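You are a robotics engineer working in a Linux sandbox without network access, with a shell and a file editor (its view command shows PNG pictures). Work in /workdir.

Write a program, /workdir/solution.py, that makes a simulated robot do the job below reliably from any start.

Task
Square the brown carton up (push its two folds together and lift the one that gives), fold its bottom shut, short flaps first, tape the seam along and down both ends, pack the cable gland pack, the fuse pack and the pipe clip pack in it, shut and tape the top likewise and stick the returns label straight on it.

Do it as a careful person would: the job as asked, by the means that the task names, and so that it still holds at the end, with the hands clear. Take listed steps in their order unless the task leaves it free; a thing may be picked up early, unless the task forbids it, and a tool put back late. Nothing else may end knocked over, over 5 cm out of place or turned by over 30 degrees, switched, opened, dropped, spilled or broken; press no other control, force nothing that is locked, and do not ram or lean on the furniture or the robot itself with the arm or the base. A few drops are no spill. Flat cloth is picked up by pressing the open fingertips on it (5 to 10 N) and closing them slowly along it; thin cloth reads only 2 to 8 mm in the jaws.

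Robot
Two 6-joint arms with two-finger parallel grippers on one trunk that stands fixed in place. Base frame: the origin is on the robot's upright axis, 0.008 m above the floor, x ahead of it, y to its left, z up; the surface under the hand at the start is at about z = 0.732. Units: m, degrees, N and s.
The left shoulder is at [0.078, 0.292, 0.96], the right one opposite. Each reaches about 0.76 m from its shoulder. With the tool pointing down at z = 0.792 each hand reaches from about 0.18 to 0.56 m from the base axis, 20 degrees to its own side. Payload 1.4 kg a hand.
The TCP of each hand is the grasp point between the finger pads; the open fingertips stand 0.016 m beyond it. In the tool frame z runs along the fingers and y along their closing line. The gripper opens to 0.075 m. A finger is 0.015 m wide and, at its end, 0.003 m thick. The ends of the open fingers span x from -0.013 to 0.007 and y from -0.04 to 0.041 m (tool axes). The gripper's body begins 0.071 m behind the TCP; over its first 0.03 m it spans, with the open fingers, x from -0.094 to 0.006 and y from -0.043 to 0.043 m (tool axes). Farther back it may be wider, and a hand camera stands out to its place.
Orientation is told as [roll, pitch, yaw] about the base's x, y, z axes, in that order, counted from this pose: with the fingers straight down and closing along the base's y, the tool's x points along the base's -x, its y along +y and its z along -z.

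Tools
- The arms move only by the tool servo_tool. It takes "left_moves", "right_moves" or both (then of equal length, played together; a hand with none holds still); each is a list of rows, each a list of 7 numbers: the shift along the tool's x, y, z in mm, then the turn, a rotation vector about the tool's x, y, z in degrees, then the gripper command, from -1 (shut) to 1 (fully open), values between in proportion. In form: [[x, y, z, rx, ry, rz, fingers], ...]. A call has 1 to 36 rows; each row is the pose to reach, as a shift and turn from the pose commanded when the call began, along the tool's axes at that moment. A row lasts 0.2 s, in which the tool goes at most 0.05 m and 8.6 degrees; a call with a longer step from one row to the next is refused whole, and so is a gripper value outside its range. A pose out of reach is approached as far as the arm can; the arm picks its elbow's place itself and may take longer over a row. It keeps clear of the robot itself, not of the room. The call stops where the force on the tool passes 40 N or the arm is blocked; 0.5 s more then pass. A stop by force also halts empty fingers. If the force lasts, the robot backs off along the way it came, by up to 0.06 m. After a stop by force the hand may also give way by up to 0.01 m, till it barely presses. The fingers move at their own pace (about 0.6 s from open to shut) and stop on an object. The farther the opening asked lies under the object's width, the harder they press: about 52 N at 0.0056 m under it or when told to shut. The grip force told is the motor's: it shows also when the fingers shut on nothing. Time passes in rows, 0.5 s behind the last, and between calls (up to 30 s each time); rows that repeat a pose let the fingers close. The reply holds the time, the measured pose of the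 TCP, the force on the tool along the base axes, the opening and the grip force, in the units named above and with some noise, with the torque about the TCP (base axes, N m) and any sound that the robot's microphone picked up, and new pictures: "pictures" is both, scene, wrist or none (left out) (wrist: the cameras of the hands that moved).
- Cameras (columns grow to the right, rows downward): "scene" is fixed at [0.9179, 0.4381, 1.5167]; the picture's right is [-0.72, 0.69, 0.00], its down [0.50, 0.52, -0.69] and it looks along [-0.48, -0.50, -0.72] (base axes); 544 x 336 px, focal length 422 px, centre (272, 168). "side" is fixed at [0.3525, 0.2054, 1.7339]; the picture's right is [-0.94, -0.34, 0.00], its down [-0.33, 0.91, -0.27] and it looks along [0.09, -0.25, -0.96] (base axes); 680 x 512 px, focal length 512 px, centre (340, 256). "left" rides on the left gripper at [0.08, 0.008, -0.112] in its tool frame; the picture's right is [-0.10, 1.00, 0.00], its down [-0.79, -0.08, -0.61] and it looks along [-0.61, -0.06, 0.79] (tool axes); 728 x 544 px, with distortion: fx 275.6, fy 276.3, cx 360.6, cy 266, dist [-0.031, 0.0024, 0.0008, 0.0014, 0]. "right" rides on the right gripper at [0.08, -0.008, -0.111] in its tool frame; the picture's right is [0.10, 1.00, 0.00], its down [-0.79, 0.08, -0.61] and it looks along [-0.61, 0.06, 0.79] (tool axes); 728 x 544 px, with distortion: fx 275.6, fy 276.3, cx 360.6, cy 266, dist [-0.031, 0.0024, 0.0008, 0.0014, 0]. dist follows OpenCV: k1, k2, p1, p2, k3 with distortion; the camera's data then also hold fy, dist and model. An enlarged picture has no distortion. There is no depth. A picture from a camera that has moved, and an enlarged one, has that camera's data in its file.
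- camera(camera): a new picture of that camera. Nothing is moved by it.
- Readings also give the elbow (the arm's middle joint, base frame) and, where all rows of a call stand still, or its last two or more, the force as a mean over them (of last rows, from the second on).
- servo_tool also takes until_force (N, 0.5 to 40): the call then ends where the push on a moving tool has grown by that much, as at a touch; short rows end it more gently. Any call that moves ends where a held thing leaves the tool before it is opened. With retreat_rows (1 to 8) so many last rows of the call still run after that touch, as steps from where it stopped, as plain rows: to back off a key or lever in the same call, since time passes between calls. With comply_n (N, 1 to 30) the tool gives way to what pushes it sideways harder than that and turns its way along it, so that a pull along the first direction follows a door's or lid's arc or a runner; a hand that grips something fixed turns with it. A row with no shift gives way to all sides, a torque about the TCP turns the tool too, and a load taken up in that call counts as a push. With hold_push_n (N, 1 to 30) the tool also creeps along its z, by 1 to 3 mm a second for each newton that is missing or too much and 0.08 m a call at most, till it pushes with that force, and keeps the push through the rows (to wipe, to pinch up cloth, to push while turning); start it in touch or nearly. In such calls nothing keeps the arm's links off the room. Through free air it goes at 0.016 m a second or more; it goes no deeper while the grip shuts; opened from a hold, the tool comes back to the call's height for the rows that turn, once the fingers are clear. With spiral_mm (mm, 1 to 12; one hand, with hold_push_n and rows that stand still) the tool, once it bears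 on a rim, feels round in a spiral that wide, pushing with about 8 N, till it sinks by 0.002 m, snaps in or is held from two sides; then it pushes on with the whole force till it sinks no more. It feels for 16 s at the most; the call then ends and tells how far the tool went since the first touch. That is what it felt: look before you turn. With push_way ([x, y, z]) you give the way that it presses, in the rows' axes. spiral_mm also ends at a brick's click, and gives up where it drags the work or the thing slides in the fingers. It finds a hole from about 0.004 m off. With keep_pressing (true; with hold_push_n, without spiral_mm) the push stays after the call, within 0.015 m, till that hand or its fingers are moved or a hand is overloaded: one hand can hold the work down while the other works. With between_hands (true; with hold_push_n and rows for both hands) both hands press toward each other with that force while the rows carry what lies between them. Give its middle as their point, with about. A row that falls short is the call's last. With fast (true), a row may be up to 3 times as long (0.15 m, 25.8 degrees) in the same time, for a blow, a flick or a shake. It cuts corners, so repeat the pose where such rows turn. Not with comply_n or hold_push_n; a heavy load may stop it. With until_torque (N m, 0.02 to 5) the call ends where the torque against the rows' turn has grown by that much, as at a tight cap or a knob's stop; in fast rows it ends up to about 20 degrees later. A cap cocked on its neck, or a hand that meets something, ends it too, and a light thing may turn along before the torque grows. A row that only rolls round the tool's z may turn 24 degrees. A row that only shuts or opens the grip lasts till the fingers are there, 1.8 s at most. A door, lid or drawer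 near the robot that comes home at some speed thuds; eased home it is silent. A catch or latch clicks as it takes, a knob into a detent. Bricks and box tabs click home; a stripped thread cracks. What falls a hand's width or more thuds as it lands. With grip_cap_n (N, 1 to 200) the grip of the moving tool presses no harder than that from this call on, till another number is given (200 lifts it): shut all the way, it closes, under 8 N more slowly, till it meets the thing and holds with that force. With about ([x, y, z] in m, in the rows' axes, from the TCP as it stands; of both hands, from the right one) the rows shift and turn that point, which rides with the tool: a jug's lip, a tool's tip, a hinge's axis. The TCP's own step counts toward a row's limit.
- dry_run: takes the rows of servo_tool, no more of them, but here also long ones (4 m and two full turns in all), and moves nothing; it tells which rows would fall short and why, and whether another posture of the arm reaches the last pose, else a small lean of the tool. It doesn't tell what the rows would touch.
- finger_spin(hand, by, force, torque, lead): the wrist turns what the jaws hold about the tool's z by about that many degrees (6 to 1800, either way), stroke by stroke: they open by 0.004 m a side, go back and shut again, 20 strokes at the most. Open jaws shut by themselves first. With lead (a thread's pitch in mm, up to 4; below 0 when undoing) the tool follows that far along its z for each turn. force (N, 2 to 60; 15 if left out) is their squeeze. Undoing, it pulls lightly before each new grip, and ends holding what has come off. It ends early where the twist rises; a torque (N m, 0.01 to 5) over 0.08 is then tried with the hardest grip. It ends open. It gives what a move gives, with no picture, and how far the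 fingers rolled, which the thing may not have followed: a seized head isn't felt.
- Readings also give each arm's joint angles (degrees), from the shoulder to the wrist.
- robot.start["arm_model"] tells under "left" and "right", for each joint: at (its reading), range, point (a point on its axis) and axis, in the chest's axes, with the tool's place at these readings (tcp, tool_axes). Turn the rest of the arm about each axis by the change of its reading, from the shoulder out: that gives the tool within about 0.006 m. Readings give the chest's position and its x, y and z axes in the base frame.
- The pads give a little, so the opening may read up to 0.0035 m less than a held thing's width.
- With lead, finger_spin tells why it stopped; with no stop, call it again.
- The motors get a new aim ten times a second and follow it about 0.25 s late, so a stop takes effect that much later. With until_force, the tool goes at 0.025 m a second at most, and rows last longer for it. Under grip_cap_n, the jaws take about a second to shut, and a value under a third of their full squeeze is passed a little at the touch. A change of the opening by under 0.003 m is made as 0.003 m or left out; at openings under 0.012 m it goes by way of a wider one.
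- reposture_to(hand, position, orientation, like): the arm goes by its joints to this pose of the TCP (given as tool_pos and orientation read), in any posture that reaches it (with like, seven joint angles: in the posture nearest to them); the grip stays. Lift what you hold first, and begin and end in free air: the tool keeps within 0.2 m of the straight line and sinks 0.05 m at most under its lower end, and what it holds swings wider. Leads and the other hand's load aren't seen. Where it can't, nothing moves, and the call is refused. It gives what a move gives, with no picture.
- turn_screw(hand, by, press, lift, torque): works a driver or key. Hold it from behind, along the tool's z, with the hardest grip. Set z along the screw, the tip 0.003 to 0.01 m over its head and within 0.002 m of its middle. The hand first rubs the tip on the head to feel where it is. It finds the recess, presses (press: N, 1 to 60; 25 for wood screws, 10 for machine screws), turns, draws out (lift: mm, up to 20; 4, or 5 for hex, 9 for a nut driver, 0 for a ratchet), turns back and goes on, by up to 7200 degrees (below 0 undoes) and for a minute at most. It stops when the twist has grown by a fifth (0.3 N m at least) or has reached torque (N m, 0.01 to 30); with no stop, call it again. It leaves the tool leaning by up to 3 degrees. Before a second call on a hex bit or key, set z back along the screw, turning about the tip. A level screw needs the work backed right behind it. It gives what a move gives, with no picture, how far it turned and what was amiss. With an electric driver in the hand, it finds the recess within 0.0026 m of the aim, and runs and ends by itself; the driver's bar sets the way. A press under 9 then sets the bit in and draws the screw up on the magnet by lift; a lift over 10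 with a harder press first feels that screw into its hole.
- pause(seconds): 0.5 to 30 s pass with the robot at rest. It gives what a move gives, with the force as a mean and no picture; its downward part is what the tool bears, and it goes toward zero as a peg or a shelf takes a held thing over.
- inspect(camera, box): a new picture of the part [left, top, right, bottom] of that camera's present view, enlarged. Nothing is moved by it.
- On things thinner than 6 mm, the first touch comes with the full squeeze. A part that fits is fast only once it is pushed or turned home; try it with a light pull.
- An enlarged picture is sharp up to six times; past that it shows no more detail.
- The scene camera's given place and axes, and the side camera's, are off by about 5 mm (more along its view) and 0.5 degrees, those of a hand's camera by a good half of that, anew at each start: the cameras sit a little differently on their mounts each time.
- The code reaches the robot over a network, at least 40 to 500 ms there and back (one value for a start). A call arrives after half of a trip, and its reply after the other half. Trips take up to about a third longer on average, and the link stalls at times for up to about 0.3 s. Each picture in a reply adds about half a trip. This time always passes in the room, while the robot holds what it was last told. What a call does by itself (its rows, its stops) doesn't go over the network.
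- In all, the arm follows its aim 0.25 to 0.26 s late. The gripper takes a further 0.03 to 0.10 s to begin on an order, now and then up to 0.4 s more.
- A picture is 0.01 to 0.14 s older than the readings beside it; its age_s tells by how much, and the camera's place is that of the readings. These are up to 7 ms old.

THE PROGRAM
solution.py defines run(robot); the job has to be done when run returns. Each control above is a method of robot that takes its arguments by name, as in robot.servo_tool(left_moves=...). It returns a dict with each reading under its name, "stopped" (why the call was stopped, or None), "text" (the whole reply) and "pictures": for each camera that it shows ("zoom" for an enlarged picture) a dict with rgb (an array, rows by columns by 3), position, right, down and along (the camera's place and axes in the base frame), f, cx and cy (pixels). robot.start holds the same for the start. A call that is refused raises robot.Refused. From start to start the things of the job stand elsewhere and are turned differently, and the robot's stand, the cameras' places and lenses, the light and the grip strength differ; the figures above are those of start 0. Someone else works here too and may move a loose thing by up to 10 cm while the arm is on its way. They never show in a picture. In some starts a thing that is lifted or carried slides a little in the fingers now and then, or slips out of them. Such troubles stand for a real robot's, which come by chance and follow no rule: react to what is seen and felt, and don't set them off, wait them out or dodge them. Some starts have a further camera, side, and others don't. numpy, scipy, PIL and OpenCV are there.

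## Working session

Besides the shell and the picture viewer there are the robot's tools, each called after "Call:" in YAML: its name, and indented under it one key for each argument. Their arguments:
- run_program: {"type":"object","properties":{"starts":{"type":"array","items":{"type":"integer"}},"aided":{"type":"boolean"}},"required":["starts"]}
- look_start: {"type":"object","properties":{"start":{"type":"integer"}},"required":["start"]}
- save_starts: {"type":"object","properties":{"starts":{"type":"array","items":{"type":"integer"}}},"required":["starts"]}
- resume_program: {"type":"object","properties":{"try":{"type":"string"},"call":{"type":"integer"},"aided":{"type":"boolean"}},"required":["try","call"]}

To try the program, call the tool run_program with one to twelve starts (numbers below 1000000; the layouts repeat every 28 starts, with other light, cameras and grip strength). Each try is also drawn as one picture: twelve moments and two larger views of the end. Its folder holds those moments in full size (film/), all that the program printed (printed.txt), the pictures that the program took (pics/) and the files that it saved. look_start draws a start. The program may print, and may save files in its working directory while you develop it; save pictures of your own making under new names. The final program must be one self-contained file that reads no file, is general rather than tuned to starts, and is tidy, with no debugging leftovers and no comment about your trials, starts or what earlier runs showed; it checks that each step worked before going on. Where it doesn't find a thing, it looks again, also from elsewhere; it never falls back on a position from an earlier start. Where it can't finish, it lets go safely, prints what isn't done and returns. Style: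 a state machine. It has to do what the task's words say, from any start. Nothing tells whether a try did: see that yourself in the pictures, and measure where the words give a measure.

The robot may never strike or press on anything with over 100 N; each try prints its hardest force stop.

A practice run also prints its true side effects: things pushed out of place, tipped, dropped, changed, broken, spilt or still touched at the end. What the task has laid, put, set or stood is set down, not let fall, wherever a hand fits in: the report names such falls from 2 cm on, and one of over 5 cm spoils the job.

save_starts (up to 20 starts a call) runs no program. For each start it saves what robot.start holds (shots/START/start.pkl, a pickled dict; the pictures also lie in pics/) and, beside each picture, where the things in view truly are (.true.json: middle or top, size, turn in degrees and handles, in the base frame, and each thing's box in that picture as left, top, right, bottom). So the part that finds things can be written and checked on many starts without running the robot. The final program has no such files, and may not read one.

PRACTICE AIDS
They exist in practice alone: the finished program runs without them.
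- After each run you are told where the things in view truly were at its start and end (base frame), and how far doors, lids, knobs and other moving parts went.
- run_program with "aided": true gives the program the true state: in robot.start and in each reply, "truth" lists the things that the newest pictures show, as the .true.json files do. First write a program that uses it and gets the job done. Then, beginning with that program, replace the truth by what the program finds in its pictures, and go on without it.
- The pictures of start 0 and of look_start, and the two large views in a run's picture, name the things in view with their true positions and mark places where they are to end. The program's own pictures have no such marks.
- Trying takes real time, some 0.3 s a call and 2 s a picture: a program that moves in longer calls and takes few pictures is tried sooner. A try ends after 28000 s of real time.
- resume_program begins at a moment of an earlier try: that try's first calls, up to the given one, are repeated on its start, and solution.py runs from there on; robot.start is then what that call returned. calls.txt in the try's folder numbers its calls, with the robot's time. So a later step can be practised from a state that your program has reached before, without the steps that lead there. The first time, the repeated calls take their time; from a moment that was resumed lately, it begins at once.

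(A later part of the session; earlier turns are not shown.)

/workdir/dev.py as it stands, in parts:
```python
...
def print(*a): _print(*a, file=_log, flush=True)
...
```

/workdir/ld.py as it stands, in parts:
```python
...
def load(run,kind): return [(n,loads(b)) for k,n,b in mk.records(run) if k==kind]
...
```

View /workdir/runs/181_start483/film.png

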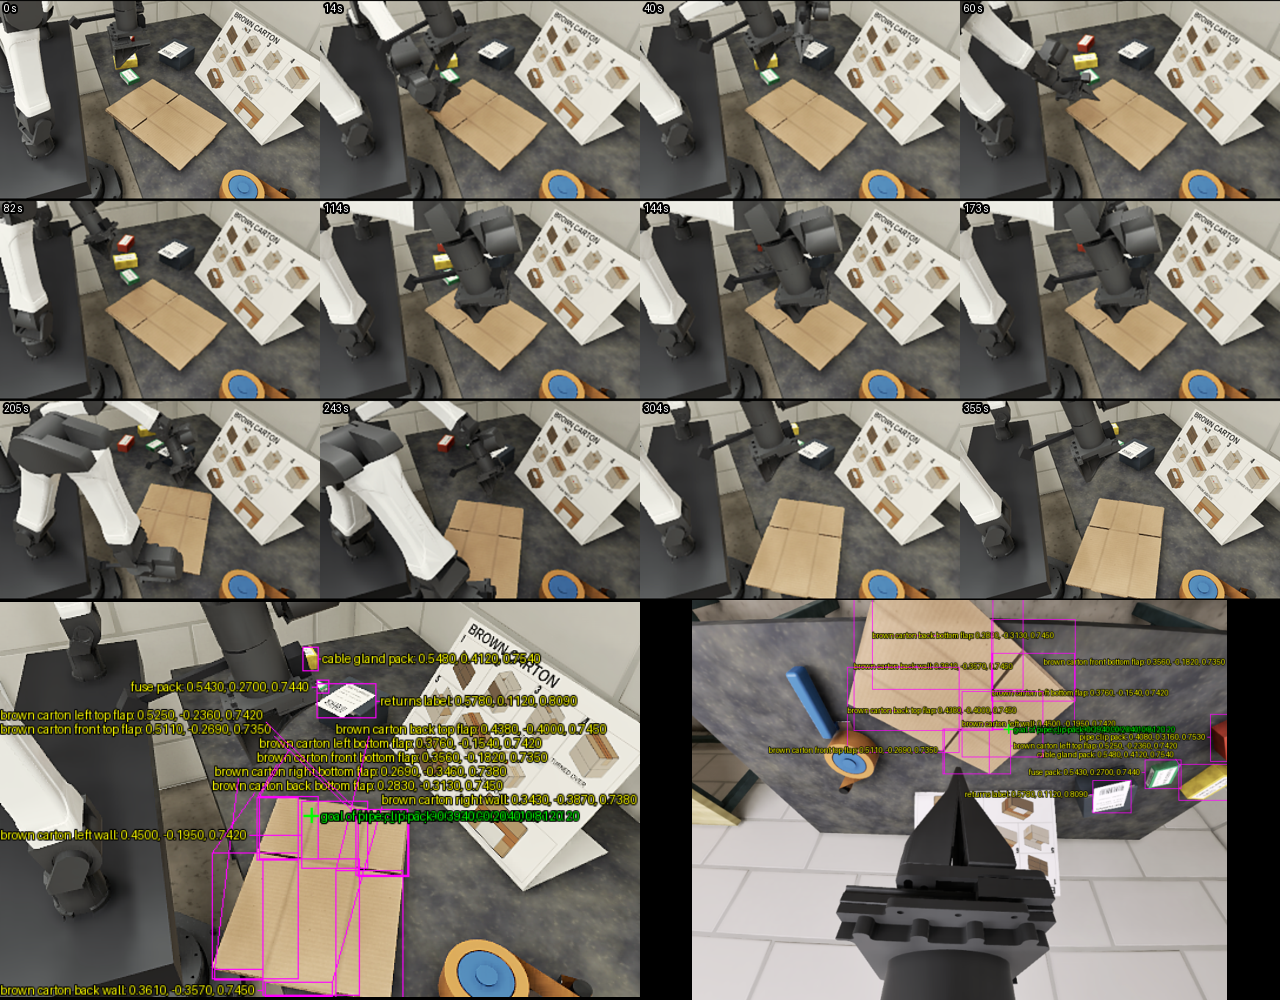

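```bash
cd /workdir && python3 mk.py until=stand && sed -n 135,175p step1.py && sed -n 1,80p plan.py
```

```text
    claim = np.vstack([outline, rim(0.5, 0.08, 0.01)])
    spots = places(work[0, 3] + np.arange(-0.08, 0.07, 0.02), np.arange(-0.24, 0.05, 0.02), range(-110, -59, 10), room.z)
    free = np.minimum(spacing(spots, outline, things), spacing(spots, outline, overhang))
    spots = np.array([F, *spots[(free > 0.02) & (room.inset(spots[:, :3, 3]) > 0.12)]])
    cost = rate_squaring(arms, spots, around)[0] + [2 * (T != F).any() + np.dot(apart(T, F), [5, 0.02]) for T in spots]
    cost += 1.5 * sum(spacing(spots, claim, [pack.block()]) < 0.015 for pack in room.packs)
    least, best = min(0.012, spacing(F, outline, things) - 0.002), (np.inf,)
    for k in np.argsort(cost):
        if cost[k] >= best[0]:
            break
        stand = stand_path(Carton(spots[k] @ LYING), work)
        slides = [np.array([shifted(blend(F, spots[k], t), -swerve * np.sqrt(4 * t * (1 - t)) * room.edge[:3, 0])
                            for t in np.linspace(0, 1, 7 if k else 1)]) for swerve in (0, 0.03, 0.06)]
        slides = [path for path in slides if spacing(path, outline, things).min() > least]
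        with suppress(Setback):
            total = (cost[k] + plan_stand(arms[0], stand, 90, around).cost
                     + np.exp((0.012 - spacing(stand, cuboid((0.25, 0.158, 0.253)), around[1:])) / 0.008).sum())
            if slides and total < best[0]:
                points = [app(T, outline) for T in slides[0]] + [app(spots[k], claim), app(work, grid((-0.2, -0.12), (0.2, 0.12), 0.04, 0.01))]
                best = total, slides[0], np.vstack([p.reshape(-1, 3) for p in points])
    if len(best) == 1:
        raise Setback('there is no room to square the carton')
    return best[1:]


def plan_slide(arms, path, choices, obstacles):
    """Each arm has a choice of points to press on, the best one first."""
    R, off = gripping(-Z, 71, True)
    options = [Options(arm, np.concatenate([at([app(T, point) for T in path] + [app(path[0], point + 0.03 * Z)], R) for point in points]),
                       [obstacles] * (len(path) + 1), 0, np.add.outer(range(len(points)), 2 * off).ravel())
               for arm, points in zip(arms, choices)]
    return [plan._replace(poses=plan.poses[:-1]) for plan in (together(*options) if len(arms) == 2 else [options[0].best()])]


def plan_lift(arms, carton, there, pivot, high, around):
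    """Two fingertips on the end walls are an axle. It turns the carton just off the table, then goes up and comes down,
    forward all the way so that a hanging edge does not dig in. Returns the axle's path and the arms' plans."""
    first, last = (pose(app(T, pivot), rot(Z, heading(T[:, 0]))) for T in (carton.B, there))
    low, (start, crest) = first[2, 3] + 0.003, (last @ pose(-run * (high - last[2, 3]) * Y) for run in (1.2, 0.5))
    path = [first] * 2 + [shifted(T, (z - T[2, 3]) * Z) for T, z in ((first, low), (start, low), (crest, high))] + [last] * 2
    swing = [blend(inv(first) @ carton.B @ pose(pivot), inv(last) @ there @ pose(pivot), t) @ inv(pose(pivot)) for t in np.linspace(0, 1, 5)]


# ---------------------------------------------------------------- choosing how to hold the tool

ATTITUDES = np.array([rot(Z, az) @ rot(Y, -lean) @ rot(Z, spin - az) @ DOWN for lean in range(0, 91, 10)
                      for az in np.linspace(0, 360, max(1, round(36 * sin(lean))), endpoint=False)
                      for spin in range(0, 360, 15)])


def at(points, R, contact=TIP):
    """Tool poses, one for each attitude and point, that bring the contact to the points."""
    points = np.reshape(points, (-1, 3))
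    T = np.zeros(R.shape[:-2] + (len(points), 4, 4))
    T[..., :3, :3] = R[..., None, :, :]
    T[..., :3, 3] = points - (R @ contact)[..., None, :]
    T[..., 3, 3] = 1
    return T


class Options:
    """Sequences of poses by which an arm could do a step, rated by how well they keep from the arm's
    limits and from the obstacles, which are given for each pose. The fingers' ends may touch things."""

    def __init__(self, arm, poses, obstacles, gaps=0.0, cost=0.0, most=400, touch=True):
        poses = np.asarray(poses)
        free = arm.leeway(poses).min(1)
        cost = cost + 3 * np.exp(-free.clip(0) / 7)
        order = np.array([k for k in np.argsort(cost) if free[k] > 3], int)
        if len(order) > most:
            order = order[(np.linspace(0, 1, most) ** 2 * (len(order) - most)).astype(int) + np.arange(most)]
        if not len(order):
            raise Setback('the %s arm cannot reach' % arm.name)
        q = ik(arm.sign, poses[order])[0]
        balls = np.stack([arm.balls(q[:, k], g) for k, g in enumerate(np.broadcast_to(gaps, q.shape[1]))], 1)
        rest = np.delete(balls, [0, 1, 10, 11], -2) if touch else balls
        wanted = np.linalg.norm(rest[0, 0, :, :3] - app(poses[order[0], 0], TIP), axis=-1)
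        wanted = np.clip(0.3 * wanted, 0.005 if touch else 0.02, 0.03)
        room = np.min([(o.distance(rest[:, k, :, :3]) - rest[:, k, :, 3]) / wanted
                       for k, some in enumerate(obstacles) for o in some + TRUNK], (0, 2))
        fits = room > -0.1
        if not fits.any():
            raise Setback('the %s arm has no room' % arm.name)
        self.poses, self.balls = poses[order][fits], balls[fits]
        self.cost = (cost[order] + 3 * np.exp(-3 * room))[fits]
        self.rating = np.full(len(poses), np.inf)
        self.rating[order[fits]] = self.cost

    def beside(self, balls):
        """The costs with the other arm's balls, given for each pose, in the way."""
        room = np.min([(Balls(theirs).distance(mine[..., :3]) - mine[..., 3]).min(1)
                       for mine, theirs in zip(np.swapaxes(self.balls, 0, 1), cycle(balls))], 0)
        return self.cost + 4 * np.exp(-room / 0.015), room

    def best(self, balls=None):
        cost, room = (self.cost, np.ones(len(self.cost))) if balls is None else self.beside(balls)
        k = cost.argmin()
        if room[k] < 0.004:
            raise Setback('the arms would be in each other\'s way')
        return Plan(self.poses[k], self.balls[k], cost[k])


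Plan = namedtuple('Plan', 'poses balls cost')


def together(a, b):
    """The best plans for two arms that go through their poses side by side."""
    found = []
    for i in {0, a.beside(b.balls[b.cost.argmin()])[0].argmin()}:
        for _ in range(2):
            j = b.beside(a.balls[i])[0].argmin()
            cost = a.beside(b.balls[j])[0]
            i = cost.argmin()
        found.append((cost[i] + b.cost[j], j))
    j = min(found)[1]
    return a.best(b.balls[j]), Plan(b.poses[j], b.balls[j], b.cost[j])


def leaning(toward, within):
    """The attitudes whose fingers point within an angle of a direction, and a cost for how far they are off it."""
    along = ATTITUDES[:, :, 2] @ unit(toward)
```

Call:
run_program:
  starts: [483,482,488,479]
  aided: true

```text
start 483: the program ran to its end; ended at 221 s after 137 calls; force stops 0; side effects: none; picture: runs/182_start483/film.png
truly, at the start (base frame, m): brown carton middle [0.401, -0.127, 0.735], turned -62.0 degrees; cable gland pack middle [0.374, 0.167, 0.754], turned 176.0 degrees; brown carton inside top [0.362, -0.148, 0.812], turned -62.0 degrees; fuse pack middle [0.369, 0.064, 0.744], turned -73.0 degrees; pipe clip pack middle [0.408, 0.316, 0.753], turned -126.0 degrees; returns label middle [0.578, 0.112, 0.809], turned -60.0 degrees; brown carton left bottom flap middle [0.31, -0.136, 0.742], turned to 0.0 degrees (shut 90.0, open 0.0); brown carton front bottom flap middle [0.323, -0.169, 0.735], turned to 0.0 degrees (shut 90.0, open 0.0); brown carton left wall middle [0.385, -0.096, 0.742], turned to 2.0 degrees (shut 90.0, open 0.0); label feeder middle [0.6, 0.125, 0.771], turned -60.0 degrees; brown carton left top flap middle [0.459, -0.056, 0.742], turned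 to 0.0 degrees (shut 90.0, open 0.0); brown carton back bottom flap middle [0.395, -0.301, 0.745], turned to 0.0 degrees (shut 90.0, open 0.0); brown carton front top flap middle [0.48, -0.085, 0.735], turned to 0.0 degrees (shut 90.0, open 0.0); brown carton back wall middle [0.473, -0.259, 0.745], turned to 178.0 degrees (shut 90.0, open 0.0); brown carton right wall middle [0.49, -0.29, 0.738], turned to 2.0 degrees (shut 90.0, open 0.0); brown carton back top flap middle [0.551, -0.216, 0.745], turned to 0.0 degrees (shut 90.0, open 0.0)
truly, at the end (base frame, m): brown carton middle [0.454, -0.224, 0.735], turned -121.0 degrees; cable gland pack middle [0.528, 0.414, 0.754], turned 150.0 degrees; brown carton inside top [0.416, -0.201, 0.812], turned -121.0 degrees; fuse pack middle [0.506, 0.251, 0.744], turned 46.0 degrees; pipe clip pack middle [0.408, 0.316, 0.753], turned -126.0 degrees; returns label middle [0.578, 0.112, 0.809], turned -60.0 degrees; brown carton left wall middle [0.512, -0.126, 0.812], turned to 91.6 degrees (shut 90.0, open 0.0); brown carton left bottom flap middle [0.439, -0.083, 0.812], turned to 0.0 degrees (shut 90.0, open 0.0); brown carton left top flap middle [0.585, -0.17, 0.812], turned to 0.0 degrees (shut 90.0, open 0.0); brown carton right wall middle [0.398, -0.318, 0.812], turned to 91.6 degrees (shut 90.0, open 0.0); brown carton right bottom flap middle [0.325, -0.275, 0.812], turned to 0.0 degrees (shut 90.0, open 0.0); brown carton right top flap middle [0.471, -0.362, 0.812], turned to 0.0 degrees (shut 90.0, open 0.0); brown carton front bottom flap middle [0.378, -0.179, 0.736], turned to 0.8 degrees (shut 90.0, open 0.0); brown carton back wall middle [0.456, -0.22, 0.889], turned to 88.4 degrees (shut 90.0,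 open 0.0); brown carton back bottom flap middle [0.38, -0.175, 0.889], turned to 0.0 degrees (shut 90.0, open 0.0); label feeder middle [0.6, 0.125, 0.771], turned -60.0 degrees
truly, parts that move: brown carton left bottom flap turns from 90 (shut) to 0 (open) degrees: 0 at the start, 0 to 0 on the way, 0 at the end; brown carton front bottom flap turns from 90 (shut) to 0 (open) degrees: 0 at the start, 0 to 0.8 on the way, 0.8 at the end; brown carton left wall turns from 90 (shut) to 0 (open) degrees: 2 at the start, 2 to 135 on the way, 91.6 at the end; brown carton left top flap turns from 90 (shut) to 0 (open) degrees: 0 at the start, 0 to 0 on the way, 0 at the end; brown carton back bottom flap turns from 90 (shut) to 0 (open) degrees: 0 at the start, 0 to 0 on the way, 0 at the end; brown carton front top flap turns from 90 (shut) to 0 (open) degrees: 0 at the start, 0 to 0.5 on the way, 0.5 at the end; brown carton back wall turns from 90 (shut) to 0 (open) degrees: 178 at the start, 45 to 178 on the way, 88.4 at the end; brown carton right wall turns from 90 (shut) to 0 (open) degrees: 2 at the start, 2 to 135 on the way, 91.6 at the end

start 482: the program ran to its end; ended at 255 s after 139 calls; force stops 0; side effects: none; picture: runs/182_start482/film.png
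truly, at the start (base frame, m): brown carton middle [0.315, -0.141, 0.748], turned -139.0 degrees; cable gland pack middle [0.383, 0.107, 0.766], turned -81.0 degrees; brown carton inside top [0.286, -0.108, 0.825], turned -139.0 degrees; fuse pack middle [0.493, 0.05, 0.756], turned -87.0 degrees; pipe clip pack middle [0.618, 0.135, 0.765], turned -108.0 degrees; returns label middle [0.623, -0.066, 0.821], turned -108.0 degrees; brown carton left top flap middle [0.397, -0.183, 0.755], turned to 0.0 degrees (shut 90.0, open 0.0); brown carton front top flap middle [0.373, -0.209, 0.748], turned to 0.0 degrees (shut 90.0, open 0.0); brown carton left wall middle [0.342, -0.119, 0.755], turned to 2.0 degrees (shut 90.0, open 0.0); brown carton back top flap middle [0.259, -0.306, 0.757], turned to 0.0 degrees (shut 90.0, open 0.0); brown carton back wall middle [0.201, -0.239, 0.757], turned to 178.0 degrees (shut 90.0, open 0.0); brown carton left bottom flap middle [0.286, -0.054, 0.755], turned to 0.0 degrees (shut 90.0, open 0.0); brown carton front bottom flap middle [0.257, -0.074, 0.748], turned to 0.0 degrees (shut 90.0, open 0.0); brown carton back bottom flap middle [0.143, -0.171, 0.757], turned to 0.0 degrees (shut 90.0, open 0.0); label feeder middle [0.648, -0.074, 0.784], turned -108.0 degrees; blue tape gun middle [0.203, -0.498, 0.775], turned -9.0 degrees
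truly, at the end (base frame, m): brown carton middle [0.42, -0.076, 0.748], turned -102.0 degrees; cable gland pack middle [0.559, 0.281, 0.766], turned 15.0 degrees; brown carton inside top [0.376, -0.066, 0.825], turned -102.0 degrees; fuse pack middle [0.456, 0.223, 0.756], turned 15.0 degrees; pipe clip pack middle [0.618, 0.135, 0.765], turned -108.0 degrees; returns label middle [0.623, -0.066, 0.821], turned -108.0 degrees; brown carton left wall middle [0.444, 0.036, 0.825], turned to 91.9 degrees (shut 90.0, open 0.0); brown carton left top flap middle [0.527, 0.018, 0.825], turned to 0.0 degrees (shut 90.0, open 0.0); brown carton left bottom flap middle [0.361, 0.054, 0.825], turned to 0.3 degrees (shut 90.0, open 0.0); brown carton right wall middle [0.397, -0.182, 0.825], turned to 91.9 degrees (shut 90.0, open 0.0); brown carton right top flap middle [0.48, -0.2, 0.825], turned to -0.1 degrees (shut 90.0, open 0.0); brown carton right bottom flap middle [0.314, -0.164, 0.825], turned to -0.0 degrees (shut 90.0, open 0.0); brown carton back wall middle [0.421, -0.07, 0.902], turned to 88.1 degrees (shut 90.0, open 0.0); brown carton front top flap middle [0.507, -0.094, 0.748], turned to 0.0 degrees (shut 90.0, open 0.0); brown carton front bottom flap middle [0.333, -0.057, 0.748], turned to 0.0 degrees (shut 90.0, open 0.0); brown carton back top flap middle [0.508, -0.089, 0.901], turned to 0.5 degrees (shut 90.0, open 0.0)
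truly, parts that move: brown carton left top flap turns from 90 (shut) to 0 (open) degrees: 0 at the start, 0 to 0 on the way, 0 at the end; brown carton front top flap turns from 90 (shut) to 0 (open) degrees: 0 at the start, 0 to 0 on the way, 0 at the end; brown carton left wall turns from 90 (shut) to 0 (open) degrees: 2 at the start, 2 to 135 on the way, 91.9 at the end; brown carton back top flap turns from 90 (shut) to 0 (open) degrees: 0 at the start, 0 to 0.5 on the way, 0.5 at the end; brown carton back wall turns from 90 (shut) to 0 (open) degrees: 178 at the start, 45 to 178 on the way, 88.1 at the end; brown carton left bottom flap turns from 90 (shut) to 0 (open) degrees: 0 at the start, 0 to 0.3 on the way, 0.3 at the end; brown carton front bottom flap turns from 90 (shut) to 0 (open) degrees: 0 at the start, 0 to 0 on the way, 0 at the end; brown carton back bottom flap turns from 90 (shut) to 0 (open) degrees: 0 at the start, 0 to 0 on the way, 0 at the end

start 488: the program ran to its end; ended at 240 s after 173 calls; force stops 0; side effects: none; picture: runs/182_start488/film.png
truly, at the start (base frame, m): brown carton middle [0.357, -0.014, 0.734], turned -67.0 degrees; cable gland pack middle [0.298, 0.248, 0.753], turned 95.0 degrees; brown carton inside top [0.316, -0.031, 0.811], turned -67.0 degrees; fuse pack middle [0.416, 0.208, 0.743], turned -52.0 degrees; pipe clip pack middle [0.425, 0.462, 0.752], turned -160.0 degrees; returns label middle [0.526, 0.287, 0.808], turned -100.0 degrees; brown carton left bottom flap middle [0.265, -0.015, 0.741], turned to 0.0 degrees (shut 90.0, open 0.0); brown carton front bottom flap middle [0.275, -0.049, 0.734], turned to 0.0 degrees (shut 90.0, open 0.0); brown carton left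 wall middle [0.343, 0.018, 0.741], turned to 2.0 degrees (shut 90.0, open 0.0); brown carton left top flap middle [0.422, 0.051, 0.741], turned to 0.0 degrees (shut 90.0, open 0.0); brown carton back bottom flap middle [0.333, -0.187, 0.743], turned to 0.0 degrees (shut 90.0, open 0.0); brown carton front top flap middle [0.439, 0.02, 0.734], turned to 0.0 degrees (shut 90.0, open 0.0); brown carton back wall middle [0.415, -0.153, 0.743], turned to 178.0 degrees (shut 90.0, open 0.0); brown carton back top flap middle [0.497, -0.118, 0.743], turned to 0.0 degrees (shut 90.0, open 0.0); label feeder middle [0.552, 0.283, 0.77], turned -100.0 degrees
truly, at the end (base frame, m): brown carton middle [0.476, -0.059, 0.734], turned -106.0 degrees; cable gland pack middle [0.298, 0.248, 0.753], turned 95.0 degrees; brown carton inside top [0.434, -0.047, 0.811], turned -106.0 degrees; fuse pack middle [0.416, 0.208, 0.743], turned -52.0 degrees; pipe clip pack middle [0.425, 0.462, 0.752], turned -160.0 degrees; returns label middle [0.526, 0.287, 0.808], turned -100.0 degrees; brown carton left wall middle [0.508, 0.051, 0.811], turned to 91.8 degrees (shut 90.0, open 0.0); brown carton left bottom flap middle [0.427, 0.074, 0.811], turned to 0.0 degrees (shut 90.0, open 0.0); brown carton left top flap middle [0.59, 0.027, 0.811], turned to 0.0 degrees (shut 90.0, open 0.0); brown carton right wall middle [0.446, -0.164, 0.811], turned to 91.8 degrees (shut 90.0, open 0.0); brown carton right top flap middle [0.528, -0.188, 0.811], turned to -0.0 degrees (shut 90.0, open 0.0); brown carton right bottom flap middle [0.364, -0.14, 0.811], turned to -0.0 degrees (shut 90.0, open 0.0); label feeder middle [0.552, 0.283, 0.77], turned -100.0 degrees; brown carton front bottom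 flap middle [0.391, -0.034, 0.735], turned to 0.3 degrees (shut 90.0, open 0.0); brown carton back wall middle [0.478, -0.054, 0.888], turned to 88.2 degrees (shut 90.0, open 0.0); brown carton front top flap middle [0.562, -0.084, 0.734], turned to 0.0 degrees (shut 90.0, open 0.0)
truly, parts that move: brown carton left bottom flap turns from 90 (shut) to 0 (open) degrees: 0 at the start, 0 to 0 on the way, 0 at the end; brown carton front bottom flap turns from 90 (shut) to 0 (open) degrees: 0 at the start, 0 to 0.3 on the way, 0.3 at the end; brown carton left wall turns from 90 (shut) to 0 (open) degrees: 2 at the start, 2 to 135 on the way, 91.8 at the end; brown carton left top flap turns from 90 (shut) to 0 (open) degrees: 0 at the start, 0 to 0 on the way, 0 at the end; brown carton back bottom flap turns from 90 (shut) to 0 (open) degrees: 0 at the start, 0 to 0.1 on the way, 0.1 at the end; brown carton front top flap turns from 90 (shut) to 0 (open) degrees: 0 at the start, 0 to 0 on the way, 0 at the end; brown carton back wall turns from 90 (shut) to 0 (open) degrees: 178 at the start, 45 to 178 on the way, 88.2 at the end; brown carton back top flap turns from 90 (shut) to 0 (open) degrees: 0 at the start, 0 to 0 on the way, 0 at the end

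start 479: the program ran to its end; ended at 319 s after 208 calls; force stops 0; side effects: none; picture: runs/182_start479/film.png
truly, at the start (base frame, m): brown carton middle [0.524, -0.245, 0.743], turned -118.0 degrees; cable gland pack middle [0.476, 0.131, 0.762], turned 18.0 degrees; brown carton inside top [0.484, -0.224, 0.82], turned -118.0 degrees; fuse pack middle [0.309, -0.086, 0.752], turned -89.0 degrees; pipe clip pack middle [0.457, 0.026, 0.761], turned -88.0 degrees; returns label middle [0.585, 0.075, 0.817], turned -93.0 degrees; brown carton back bottom flap middle [0.376, -0.337, 0.752], turned to 0.0 degrees (shut 90.0, open 0.0); brown carton front bottom flap middle [0.445, -0.204, 0.743], turned to 0.0 degrees (shut 90.0, open 0.0); brown carton left bottom flap middle [0.465, -0.174, 0.75], turned to 0.0 degrees (shut 90.0, open 0.0); brown carton back wall middle [0.454, -0.378, 0.752], turned to 178.0 degrees (shut 90.0, open 0.0); brown carton left wall middle [0.54, -0.214, 0.75], turned to 2.0 degrees (shut 90.0, open 0.0); brown carton back top flap middle [0.533, -0.419, 0.752], turned to 0.0 degrees (shut 90.0, open 0.0); brown carton front top flap middle [0.603, -0.286, 0.743], turned to 0.0 degrees (shut 90.0, open 0.0); brown carton left top flap middle [0.615, -0.253, 0.75], turned to 0.0 degrees (shut 90.0, open 0.0); blue tape gun middle [0.452, -0.626, 0.771], turned 7.0 degrees
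truly, at the end (base frame, m): brown carton middle [0.42, -0.305, 0.743], turned -91.0 degrees; cable gland pack middle [0.476, 0.131, 0.762], turned 18.0 degrees; brown carton inside top [0.376, -0.304, 0.82], turned -91.0 degrees; fuse pack middle [0.578, 0.282, 0.752], turned 31.0 degrees; pipe clip pack middle [0.429, 0.299, 0.761], turned 46.0 degrees; returns label middle [0.585, 0.075, 0.817], turned -93.0 degrees; brown carton back bottom flap middle [0.331, -0.297, 0.897], turned to 0.1 degrees (shut 90.0, open 0.0); brown carton back wall middle [0.42, -0.298, 0.897], turned to 87.6 degrees (shut 90.0, open 0.0); brown carton right bottom flap middle [0.334, -0.412, 0.82], turned to 0.0 degrees (shut 90.0, open 0.0); brown carton left bottom flap middle [0.337, -0.189, 0.82], turned to -0.1 degrees (shut 90.0, open 0.0); brown carton back top flap middle [0.509, -0.299, 0.897], turned to 0.0 degrees (shut 90.0, open 0.0); brown carton right wall middle [0.419, -0.413, 0.82], turned to 92.4 degrees (shut 90.0, open 0.0); brown carton left wall middle [0.421, -0.19, 0.82], turned to 92.4 degrees (shut 90.0, open 0.0); brown carton front bottom flap middle [0.331, -0.304, 0.743], turned to 0.2 degrees (shut 90.0, open 0.0); brown carton right top flap middle [0.504, -0.414, 0.82], turned to 0.0 degrees (shut 90.0, open 0.0); brown carton left top flap middle [0.506, -0.19, 0.82], turned to -0.0 degrees (shut 90.0, open 0.0)
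truly, parts that move: brown carton back bottom flap turns from 90 (shut) to 0 (open) degrees: 0 at the start, 0 to 0.1 on the way, 0.1 at the end; brown carton front bottom flap turns from 90 (shut) to 0 (open) degrees: 0 at the start, 0 to 0.2 on the way, 0.2 at the end; brown carton left bottom flap turns from 90 (shut) to 0 (open) degrees: 0 at the start, -0.1 to 0 on the way, -0.1 at the end; brown carton back wall turns from 90 (shut) to 0 (open) degrees: 178 at the start, 45 to 178 on the way, 87.6 at the end; brown carton left wall turns from 90 (shut) to 0 (open) degrees: 2 at the start, 2 to 135 on the way, 92.4 at the end; brown carton back top flap turns from 90 (shut) to 0 (open) degrees: 0 at the start, 0 to 0 on the way, 0 at the end; brown carton front top flap turns from 90 (shut) to 0 (open) degrees: 0 at the start, 0 to 0.4 on the way, 0.3 at the end; brown carton left top flap turns from 90 (shut) to 0 (open) degrees: 0 at the start, 0 to 0 on the way, -0 at the end
```

```bash
cd /workdir && grep -h "^!" runs/182_start*/log.txt | cut -c1-200; for s in 483 479; do echo == $s; awk '/^= [0-9]+ square/{f=1} f' runs/182_start$s/log.txt | cut -c1-170 | head -24; done; grep -l "slipped off its fold" runs/1[4-9]*/log.txt; grep -n "def play" -A14 dev.py | cut -c1-260
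```

```text
!SHORT 11 left  row 17 (row 17: the arm would meet the robot's body; short by 0.012 m and 9.0 degrees)
!reach 140 right [-29.  43.  69.  90.  43. -45.]
!SHORT 140 right row 3 (row 3: joint 4 at its end (1 is at the shoulder); short by 0.006 m and 0.0 degrees)
!SETBACK 142 an arm has fallen short ['square:2170', 'let_go:2149', 'move:399', 'play:2871', 'play:441']
!reach 167 right [-42.  41.  73.  90.  37. -69.]
!SHORT 167 right row 3 (row 3: joint 4 at its end (1 is at the shoulder); short by 0.004 m and 0.0 degrees)
!SETBACK 169 an arm has fallen short ['square:2170', 'let_go:2149', 'move:399', 'play:2871', 'play:441']
!SETBACK 187 the right arm cannot reach ['square:2132', 'rate_squaring:1376', '__init__:522']
!SETBACK 193 the right arm cannot reach ['square:2132', 'rate_squaring:1376', '__init__:522']
!SETBACK 199 the right arm cannot reach ['square:2132', 'rate_squaring:1376', '__init__:522']
!SETBACK 205 the right arm cannot reach ['square:2132', 'rate_squaring:1376', '__init__:522']
!SETBACK 84 a finger has slipped off its fold ['square:2166', 'prise:2153', 'squeeze:2145']
!SETBACK 124 a finger has slipped off its fold ['square:2166', 'prise:2153', 'squeeze:2145']
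== 483
= 105 square 205s wall 2  @452,-224,740 y-122 t0
  106 travel l 555,-61,784 e 2,-3,2 F -0,0,1 g 0 # wall 2  @452,-224,740 y-122 t0 
  107 travel r 344,-404,784 e 1,-0,0 F -0,-0,2 g 11 # wall 2  @452,-224,740 y-122 t0 
~ 111 carton True 4 share 0.82 ('445,-226', -122) ('491,-161,735', -122.0)
  112 squeeze l 552,-60,743 e -1,-2,1 F 0,0,-0 g 0 | r 342,-402,743 e -1,1,-1 F 0,0,-0 g 11 # wall 2  @452,-224,740 y-122 t0 
  113 squeeze l 551,-59,741 e -3,-1,-1 F -0,1,-3 g 0 | r 340,-401,741 e -3,2,-3 F 0,0,-2 g 11 # wall 2  @452,-224,740 y-122 t0 
  114 squeeze l 544,-68,741 e -4,-3,-1 F -3,-8,-6 g 0 | r 345,-384,742 e -4,11,-2 F 5,6,-6 g 10 # wall 2  @452,-222,740 y-122 t0 
  115 squeeze l 543,-71,742 e -6,-6,-0 F -5,-11,-7 g 0 | r 345,-383,743 e -3,12,-1 F 7,9,-7 g 10 # wall 2  @452,-222,740 y-122 t0 
  116 squeeze l 541,-72,741 e -7,-7,-1 F -7,-12,-6 g 0 | r 353,-383,769 e 4,12,6 F 6,9,1 g 10 # wall 11  @456,-223,754 y-121 t1 
  117 squeeze l 540,-77,742 e -9,-11,-0 F -10,-17,-7 g 0 | r 358,-379,786 e 10,16,12 F 9,15,-1 g 10 # wall 19  @458,-221,761 y-121 t0 
  118 squeeze l 540,-76,742 e -8,-10,0 F -9,-16,-6 g 0 | r 360,-376,797 e 8,13,12 F 8,14,-2 g 10 # wall 23  @459,-220,768 y-121 t0 
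  119 squeeze l 542,-73,742 e -7,-8,1 F -7,-13,-6 g 0 | r 363,-371,812 e 6,10,8 F 6,11,-2 g 14 # wall 31  @461,-217,776 y-121 t0 
  120 squeeze l 543,-71,742 e -6,-6,0 F -6,-10,-3 g 0 | r 373,-354,838 e 9,16,15 F 4,8,-4 g 19 # wall 45  @466,-207,790 y-121 t0 
  121 squeeze l 544,-69,741 e -5,-3,0 F -4,-7,-3 g 0 | r 376,-336,852 e 1,16,7 F 2,3,-1 g 26 # wall 55  @468,-197,799 y-122 t0 
  122 squeeze l 546,-67,741 e -2,-1,1 F -2,-5,-3 g 0 | r 389,-321,867 e 0,7,1 F 2,3,-1 g 26 # wall 62  @473,-189,806 y-122 t0 
  123 squeeze l 548,-66,743 e -1,0,3 F -2,-4,-2 g 0 | r 405,-295,881 e -1,4,-0 F 2,2,0 g 26 # wall 74  @478,-174,814 y-123 t1 
  124 squeeze l 527,-84,782 e -16,-8,-4 F -1,-2,2 g 0 | r 416,-284,892 e 4,4,5 F 2,2,-1 g 26 # wall 90  @470,-180,818 y-120 t3 
  125 squeeze l 522,-95,817 e -10,-1,-13 F -2,-3,2 g 0 | r 423,-276,894 e 3,1,4 F 3,4,-1 g 26 # wall 106  @468,-188,828 y-119 t1 
  126 squeeze l 525,-104,858 e 5,9,-3 F -3,-7,-1 g 0 | r 425,-274,887 e -0,-6,-4 F 6,8,-1 g 26 # wall 120  @474,-194,844 y-119 t12 
  127 squeeze l 525,-121,899 e 18,14,10 F -4,-9,-3 g 0 | r 427,-270,880 e -3,-11,-11 F 7,10,-1 g 25 # wall 135  @478,-200,863 y-118 t26 
  129 squeeze l 515,-120,822 e -2,-2,-0 F -1,-3,-1 g 0 | r 417,-275,886 e -3,1,-3 F 1,1,0 g 26 # wall 120  @466,-206,830 y-121 t11 
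  130 squeeze l 513,-117,743 e -6,-3,4 F 1,-2,-2 g 0 | r 412,-284,887 e -1,3,-1 F -1,-1,1 g 26 # wall 105  @464,-208,810 y-121 t0 
  131 squeeze l 514,-116,744 e -6,-3,4 F 2,-2,-3 g 0 | r 400,-306,889 e -1,2,-1 F -1,-1,1 g 26 # wall 95  @458,-218,812 y-121 t0 
  132 squeeze l 517,-113,743 e -8,-9,9 F 2,-0,-4 g 0 | r 385,-332,896 e 0,1,2 F -1,-1,2 g 26 # wall 92  @455,-222,812 y-121 t0 
== 479
= 112 square 215s wall 2  @420,-200,748 y-91 t0
  113 travel l 423,-3,789 e 1,-1,1 F 0,0,0 g 0 # wall 2  @420,-200,748 y-91 t0 
  114 travel r 412,-405,792 e -2,1,1 F 0,0,-1 g 11 # wall 2  @420,-200,748 y-91 t0 
~ 118 carton True 4 share 0.99 ('413,-202', -91) ('421,-125,743', -91.0)
  119 squeeze l 423,-1,750 e 1,1,2 F 0,-1,-2 g 0 | r 414,-406,752 e -0,-1,1 F 0,1,-1 g 11 # wall 2  @420,-200,748 y-91 t0 
  120 squeeze l 419,4,741 e -3,6,-7 F 0,-0,-4 g 0 | r 414,-407,747 e -1,-1,-4 F 0,0,-3 g 11 # wall 2  @420,-200,748 y-91 t0 
  121 squeeze l 418,-14,742 e -4,-3,-6 F 0,-8,-5 g 0 | r 407,-384,750 e -7,12,-1 F 0,7,-3 g 10 # wall 2  @420,-195,748 y-92 t0 
  122 squeeze l 418,-15,742 e -5,-4,-6 F 0,-11,-6 g 0 | r 407,-382,749 e -8,14,-1 F 0,11,-4 g 10 # wall 2  @420,-195,748 y-92 t0 
  123 squeeze l 418,-15,743 e -5,-5,-5 F 0,-13,-5 g 0 | r 408,-378,779 e -6,18,9 F 1,12,0 g 10 # wall 13  @420,-193,762 y-91 t0 
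  124 squeeze l 417,-18,743 e -5,-7,-5 F -0,-20,-6 g 0 | r 408,-369,800 e -6,27,19 F 1,18,-3 g 10 # wall 22  @420,-190,773 y-91 t0 
  125 squeeze l 417,-17,743 e -5,-7,-4 F -0,-19,-5 g 0 | r 408,-368,802 e -7,20,11 F 0,17,-2 g 10 # wall 23  @420,-189,774 y-91 t0 
  126 squeeze l 417,-16,743 e -5,-5,-4 F 0,-15,-4 g 0 | r 407,-360,823 e -8,19,12 F 1,13,-4 g 15 # wall 33  @420,-183,786 y-92 t0 
  127 squeeze l 418,-15,743 e -4,-4,-5 F -0,-11,-1 g 0 | r 408,-348,840 e -7,18,11 F 1,10,-4 g 17 # wall 42  @420,-177,796 y-92 t0 
  128 squeeze l 418,-14,743 e -4,-3,-4 F -0,-7,-1 g 0 | r 411,-327,860 e -5,18,8 F 0,5,-2 g 26 # wall 55  @420,-164,807 y-92 t0 
  129 squeeze l 418,-12,742 e -4,-1,-4 F -0,-4,-0 g 0 | r 411,-309,872 e -5,9,-0 F 0,3,-1 g 26 # wall 63  @422,-156,813 y-91 t0 
  130 squeeze l 418,-12,743 e -4,-1,-3 F -0,-3,-0 g 0 | r 411,-278,884 e -5,6,-4 F 0,2,-0 g 26 # wall 75  @422,-140,820 y-91 t0 
  131 squeeze l 419,-29,789 e -3,-5,-3 F -1,-2,2 g 0 | r 411,-263,893 e -6,9,-1 F 0,2,0 g 26 # wall 97  @420,-140,847 y-92 t11 
  132 squeeze l 419,-54,837 e -3,-9,2 F -1,-1,2 g 0 | r 415,-250,899 e -2,8,1 F 1,2,-0 g 26 # wall 118  @419,-146,873 y-92 t22 
  133 squeeze l 418,-79,873 e -3,-12,7 F -0,-1,2 g 0 | r 414,-240,900 e -3,7,2 F 1,3,0 g 26 # wall 130  @421,-160,885 y-92 t37 
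  134 squeeze l 418,-88,888 e -3,5,-6 F -0,-7,-0 g 0 | r 418,-236,900 e 1,1,3 F 0,6,-1 g 26 # wall 135  @422,-163,892 y-91 t41 
  136 squeeze l 417,-78,830 e -4,-6,2 F 0,-0,0 g 0 | r 416,-252,898 e -1,5,2 F -0,0,-1 g 26 # wall 124  @420,-165,863 y-92 t24 
  137 squeeze l 421,-70,748 e -0,-4,2 F 0,-1,-1 g 0 | r 414,-267,892 e -3,3,-3 F -0,-1,0 g 26 # wall 105  @420,-176,818 y-92 t0 
  138 squeeze l 422,-67,747 e 0,-0,1 F 0,-1,-1 g 0 | r 416,-291,897 e -1,2,1 F -0,-1,-0 g 26 # wall 95  @420,-189,820 y-92 t0 
  139 squeeze l 421,-61,742 e 0,-5,3 F -0,1,-0 g 0 | r 415,-323,902 e -1,1,1 F -0,-1,0 g 26 # wall 92  @420,-193,820 y-92 t0 
runs/144_start105/log.txt
runs/174_start452/log.txt
runs/179_start469/log.txt
runs/182_start488/log.txt
56:    def play(old, s, rows, options):
57-        for arm in rows[0]:
58-            T = np.array([r[arm][0] for r in rows]); T = T[leeway(arm.sign, T).argmin()]
59-            if leeway(arm.sign, T) < 0.01: print('!reach', D.n + 1, arm.name, ik(arm.sign, T)[0].round(0))
60-        r = old(s, rows, options)
61-        who = [f for f in traceback.extract_stack() if f.name not in ('play', '<lambda>', 'move', 'go')][-1]
62-        print(' ', D.n, who.name, ' | '.join(arm_text(a) for a in rows[0]), '#', carton_text(), 'rip' * ('rip' in s.heard))
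63-        record('move', arms=s.arms); return r
64-    @patch(Eyes)
65-    def view(old, s, camera, box=None):
66-        v = old(s, camera, box); v.n = D.n; record('view', view=v, camera=camera, arms=s.body.arms); return v
67-    @patch(Carton)
68-    def find(old, s, views, loose):
69-        r = old(s, views, loose); print('~', D.n, 'carton', r, len(views), 'tape %.2f' % s.agreement(views), fmt(s.B[:3, 3], 1000), 'y%.1f c%.0f' % (heading(s.B[:, 0]), s.corner), fmt(s.upper), '#', carton_text()); record('fit', views=[v.n for v in views], 
70-    @patch(Thing)
```

```bash
cd /workdir && for r in 182_start488 179_start469 174_start452 144_start105; do echo == $r; grep -B5 "SETBACK.*slipped off its fold" runs/$r/log.txt | cut -c1-150; done; echo; awk '/^= [0-9]+ square/{n++} n==3' runs/182_start488/log.txt | cut -c1-150 | sed -n 4,12p; grep -h -B1 "SHORT.*at its end" runs/1[3-9]*/log.txt | grep "^!" | cut -c1-150 | tail -24; python3 - <<'E'
import pickle
s=pickle.load(open('/workdir/shots/0/start.pkl','rb'))
m=s['arm_model']['right']; print([ (j['at'],j['range']) for j in (m['joints'] if isinstance(m,dict) else m)])
E
```

```text
== 182_start488
  80 squeeze l 506,116,737 e 2,-1,1 F 0,-0,-0 g 0 | r 465,-284,741 e -0,1,-0 F -0,-0,0 g 11 # wall 2  @483,-87,738 y-96 t0 
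  81 squeeze l 504,117,731 e -0,0,-5 F -0,0,-3 g 0 | r 461,-284,736 e -4,0,-5 F 0,0,-2 g 11 # wall 2  @483,-87,738 y-96 t0 
  82 squeeze l 502,104,733 e -1,-5,-4 F -1,-8,-5 g 0 | r 457,-267,736 e -9,8,-5 F 1,7,-5 g 10 # wall 2  @483,-84,739 y-96 t0 
  83 squeeze l 502,102,733 e -2,-6,-4 F -1,-11,-5 g 0 | r 457,-266,737 e -9,10,-4 F 2,11,-6 g 10 # wall 2  @483,-84,739 y-96 t0 
  84 squeeze l 485,34,743 e -19,-74,7 F 1,1,3 g 0 | r 454,-209,782 e -12,67,21 F -1,-1,3 g 11 # wall 2  @466,-152,738 y-97 t0 
!SETBACK 84 a finger has slipped off its fold ['square:2166', 'prise:2153', 'squeeze:2145']
--
  120 squeeze l 508,122,738 e -0,-2,1 F -0,0,-0 g 0 | r 433,-270,740 e -0,1,-1 F -0,-0,0 g 6 # wall 2  @470,-76,738 y-101 t0 
  121 squeeze l 507,124,732 e -2,0,-5 F -0,0,-3 g 0 | r 428,-272,734 e -6,-1,-7 F 0,-0,-1 g 6 # wall 2  @470,-76,738 y-101 t0 
  122 squeeze l 501,111,733 e -6,-4,-4 F -1,-8,-5 g 0 | r 429,-253,737 e -6,9,-4 F 1,7,-4 g 5 # wall 2  @471,-74,738 y-101 t0 
  123 squeeze l 500,110,733 e -7,-6,-4 F -2,-11,-6 g 0 | r 430,-252,737 e -6,10,-4 F 2,10,-4 g 5 # wall 2  @471,-74,738 y-101 t0 
  124 squeeze l 471,44,743 e -36,-72,6 F -0,1,3 g 0 | r 436,-200,787 e 1,62,26 F -0,-1,3 g 6 # wall 2  @456,-132,738 y-99 t0 
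!SETBACK 124 a finger has slipped off its fold ['square:2166', 'prise:2153', 'squeeze:2145']
== 179_start469
~ 77 carton True 4 share 0.94 ('436,-12', -69) ('415,59,733', -69.0)
  78 squeeze l 369,177,738 e -1,1,-0 F 0,-1,-1 g 0 | r 515,-200,743 e 1,0,-0 F 0,0,-0 g 11 # wall 2  @442,-11,738 y-69 t0 
  79 squeeze l 366,179,734 e -4,3,-4 F -0,-0,-3 g 0 | r 512,-201,738 e -2,-1,-5 F 0,0,-2 g 11 # wall 2  @442,-11,738 y-69 t0 
  80 squeeze l 378,161,742 e 5,-8,4 F 2,-7,-7 g 0 | r 502,-185,739 e -8,7,-3 F -2,7,-4 g 11 # wall 2  @440,-8,738 y-70 t0 
  81 squeeze l 406,129,757 e 33,-39,19 F 0,-1,-1 g 0 | r 465,-143,745 e -45,48,3 F -0,2,-1 g 11 # wall 2  @422,38,738 y-73 t0 
!SETBACK 81 a finger has slipped off its fold ['square:2166', 'prise:2152', 'squeeze:2145']
== 174_start452
  95 squeeze l 459,58,735 e -1,-1,0 F -0,0,0 g 0 | r 471,-344,736 e -0,1,-1 F -0,-0,-1 g 11 # wall 2  @460,-140,738 y-88 t0 
  96 squeeze l 455,61,729 e -4,2,-6 F 0,0,-3 g 0 | r 471,-344,735 e -0,0,-2 F -0,-0,-3 g 11 # wall 2  @460,-140,738 y-88 t0 
  97 squeeze l 455,17,743 e -5,-33,8 F 1,-2,-1 g 0 | r 463,-307,738 e -8,29,0 F -1,2,1 g 11 # wall 2  @459,-115,738 y-89 t0 
  98 squeeze l 455,-5,749 e -4,-56,15 F 0,-1,-1 g 0 | r 450,-279,742 e -21,56,5 F -0,0,0 g 11 # wall 2  @458,-99,738 y-90 t0 
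  99 squeeze l 455,-17,754 e -5,-67,20 F 0,-1,-1 g 0 | r 445,-263,776 e -26,72,19 F -0,-0,2 g 11 # wall 2  @456,-94,738 y-91 t0 
!SETBACK 99 a finger has slipped off its fold ['square:2155', 'prise:2142', 'squeeze:2134']
== 144_start105
  72 squeeze l 373,172,737 e -1,1,-2 F -0,-0,-0 g 0 | r 513,-206,743 e 2,3,-1 F -0,-1,1 g 11 # wall 2  @442,-22,738 y-70 t0 
  73 squeeze l 371,173,735 e -3,2,-4 F -0,0,-3 g 0 | r 511,-207,739 e 0,1,-5 F 0,-1,-2 g 11 # wall 2  @442,-22,738 y-70 t0 
  74 squeeze l 380,160,739 e 3,-3,0 F 2,-8,-6 g 0 | r 501,-192,742 e -7,8,-2 F -2,7,-4 g 10 # wall 2  @440,-19,738 y-71 t0 
  75 squeeze l 381,159,739 e 4,-4,0 F 4,-11,-6 g 0 | r 499,-191,742 e -8,9,-2 F -4,10,-5 g 10 # wall 2  @440,-19,738 y-71 t0 
  76 squeeze l 415,114,761 e 38,-49,22 F 0,-1,1 g 0 | r 458,-130,780 e -50,70,17 F 0,-1,4 g 11 # wall 2  @454,-60,738 y-74 t0 
!SETBACK 76 a finger has slipped off its fold ['square:2092', 'prise:2079', 'squeeze:2071']

~ 147 carton True 4 share 0.96 ('472,-65', -104) ('493,3,734', -104.0)
  148 squeeze l 525,129,738 e 1,1,1 F -0,-1,-2 g 0 | r 428,-264,738 e -1,2,-1 F -0,-1,2 g 14 # wall 2  @476,-70,738 y-104 t0 
  149 squeeze l 521,131,732 e -2,2,-5 F -0,-1,-4 g 0 | r 426,-264,736 e -4,2,-4 F -0,-1,-0 g 14 # wall 2  @476,-70,738 y-104 t0 
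  150 squeeze l 516,117,733 e -6,-2,-4 F -2,-8,-6 g 0 | r 425,-247,737 e -7,10,-3 F 2,6,-4 g 14 # wall 2  @476,-66,739 y-104 t0 
  151 squeeze l 515,115,733 e -6,-4,-4 F -2,-12,-7 g 0 | r 425,-245,737 e -6,12,-2 F 3,10,-4 g 13 # wall 2  @476,-66,738 y-104 t0 
  152 squeeze l 515,113,733 e -7,-6,-4 F -3,-13,-6 g 0 | r 431,-243,765 e -0,14,6 F 2,11,1 g 13 # wall 13  @479,-66,752 y-103 t0 
  153 squeeze l 513,110,734 e -8,-9,-4 F -5,-19,-6 g 0 | r 440,-236,789 e 8,21,19 F 4,17,-1 g 13 # wall 22  @483,-64,764 y-102 t0 
  154 squeeze l 514,111,734 e -7,-9,-3 F -4,-18,-6 g 0 | r 440,-232,798 e 7,17,18 F 3,15,-1 g 13 # wall 26  @484,-62,770 y-102 t0 
  155 squeeze l 514,113,733 e -7,-7,-3 F -3,-15,-5 g 0 | r 442,-225,813 e 7,15,14 F 2,12,-3 g 15 # wall 34  @484,-57,778 y-102 t0 
!reach 315 right [ -11.   71.   26.   96.   16. -100.]
!SHORT 315 right row 2 (row 2: joint 4 at its end (1 is at the shoulder); short by 0.013 m and 2.0 degrees)
!reach 420 right [-7. 47. 26. 90. 96. 12.]
!SHORT 420 right row 2 (row 2: joint 4 at its end (1 is at the shoulder); short by 0.012 m and 2.0 degrees)
!SHORT 425 right row 1 (row 1: joint 4 at its end (1 is at the shoulder); short by 0.011 m and 4.0 degrees)
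!SHORT 436 right  6 (row 6: joint 4, 6 at its end (1 is at the shoulder); short by 0.014 m and 4.0 degrees)
!SHORT 442 right  1 (row 1: joint 4, 6 at its end (1 is at the shoulder); short by 0.014 m and 4.0 degrees)
!SHORT 454 right row 2 (row 2: joint 6 at its end (1 is at the shoulder); short by 0.018 m and 5.0 degrees)
!reach 372 right [ -7.  33.  59.  90.  41. -42.]
!SHORT 372 right row 6 (row 6: joint 4 at its end (1 is at the shoulder); short by 0.008 m and 2.0 degrees)
!reach 221 left [  29.   45.  108.  -18.   97. -120.]
!SHORT 221 left  row 2 (row 2: joint 6 at its end (1 is at the shoulder); short by 0.006 m and 3.0 degrees)
!reach 370 right [ -7.  47.  39.  90.  33. -50.]
!SHORT 370 right row 5 (row 5: joint 4 at its end (1 is at the shoulder); short by 0.019 m and 5.0 degrees)
!SHORT 319 right row 5 (row 5: joint 6 at its end (1 is at the shoulder); short by 0.017 m and 5.0 degrees)
!reach 324 right [ -21.   69.   60.   90.   30. -120.]
!SHORT 324 right  5 (row 5: joint 4, 6 at its end (1 is at the shoulder); short by 0.009 m and 2.0 degrees)
!reach 227 right [-15.  49.  51.  90.  44. -34.]
!SHORT 227 right row 1 (row 1: joint 4 at its end (1 is at the shoulder); short by 0.013 m and 2.0 degrees)
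!reach 140 right [-29.  43.  69.  90.  43. -45.]
!SHORT 140 right row 3 (row 3: joint 4 at its end (1 is at the shoulder); short by 0.006 m and 0.0 degrees)
!reach 167 right [-42.  41.  73.  90.  37. -69.]
!SHORT 167 right row 3 (row 3: joint 4 at its end (1 is at the shoulder); short by 0.004 m and 0.0 degrees)Traceback (most recent call last):
  File "<stdin>", line 3, in <module>
KeyError: 'joints'
```

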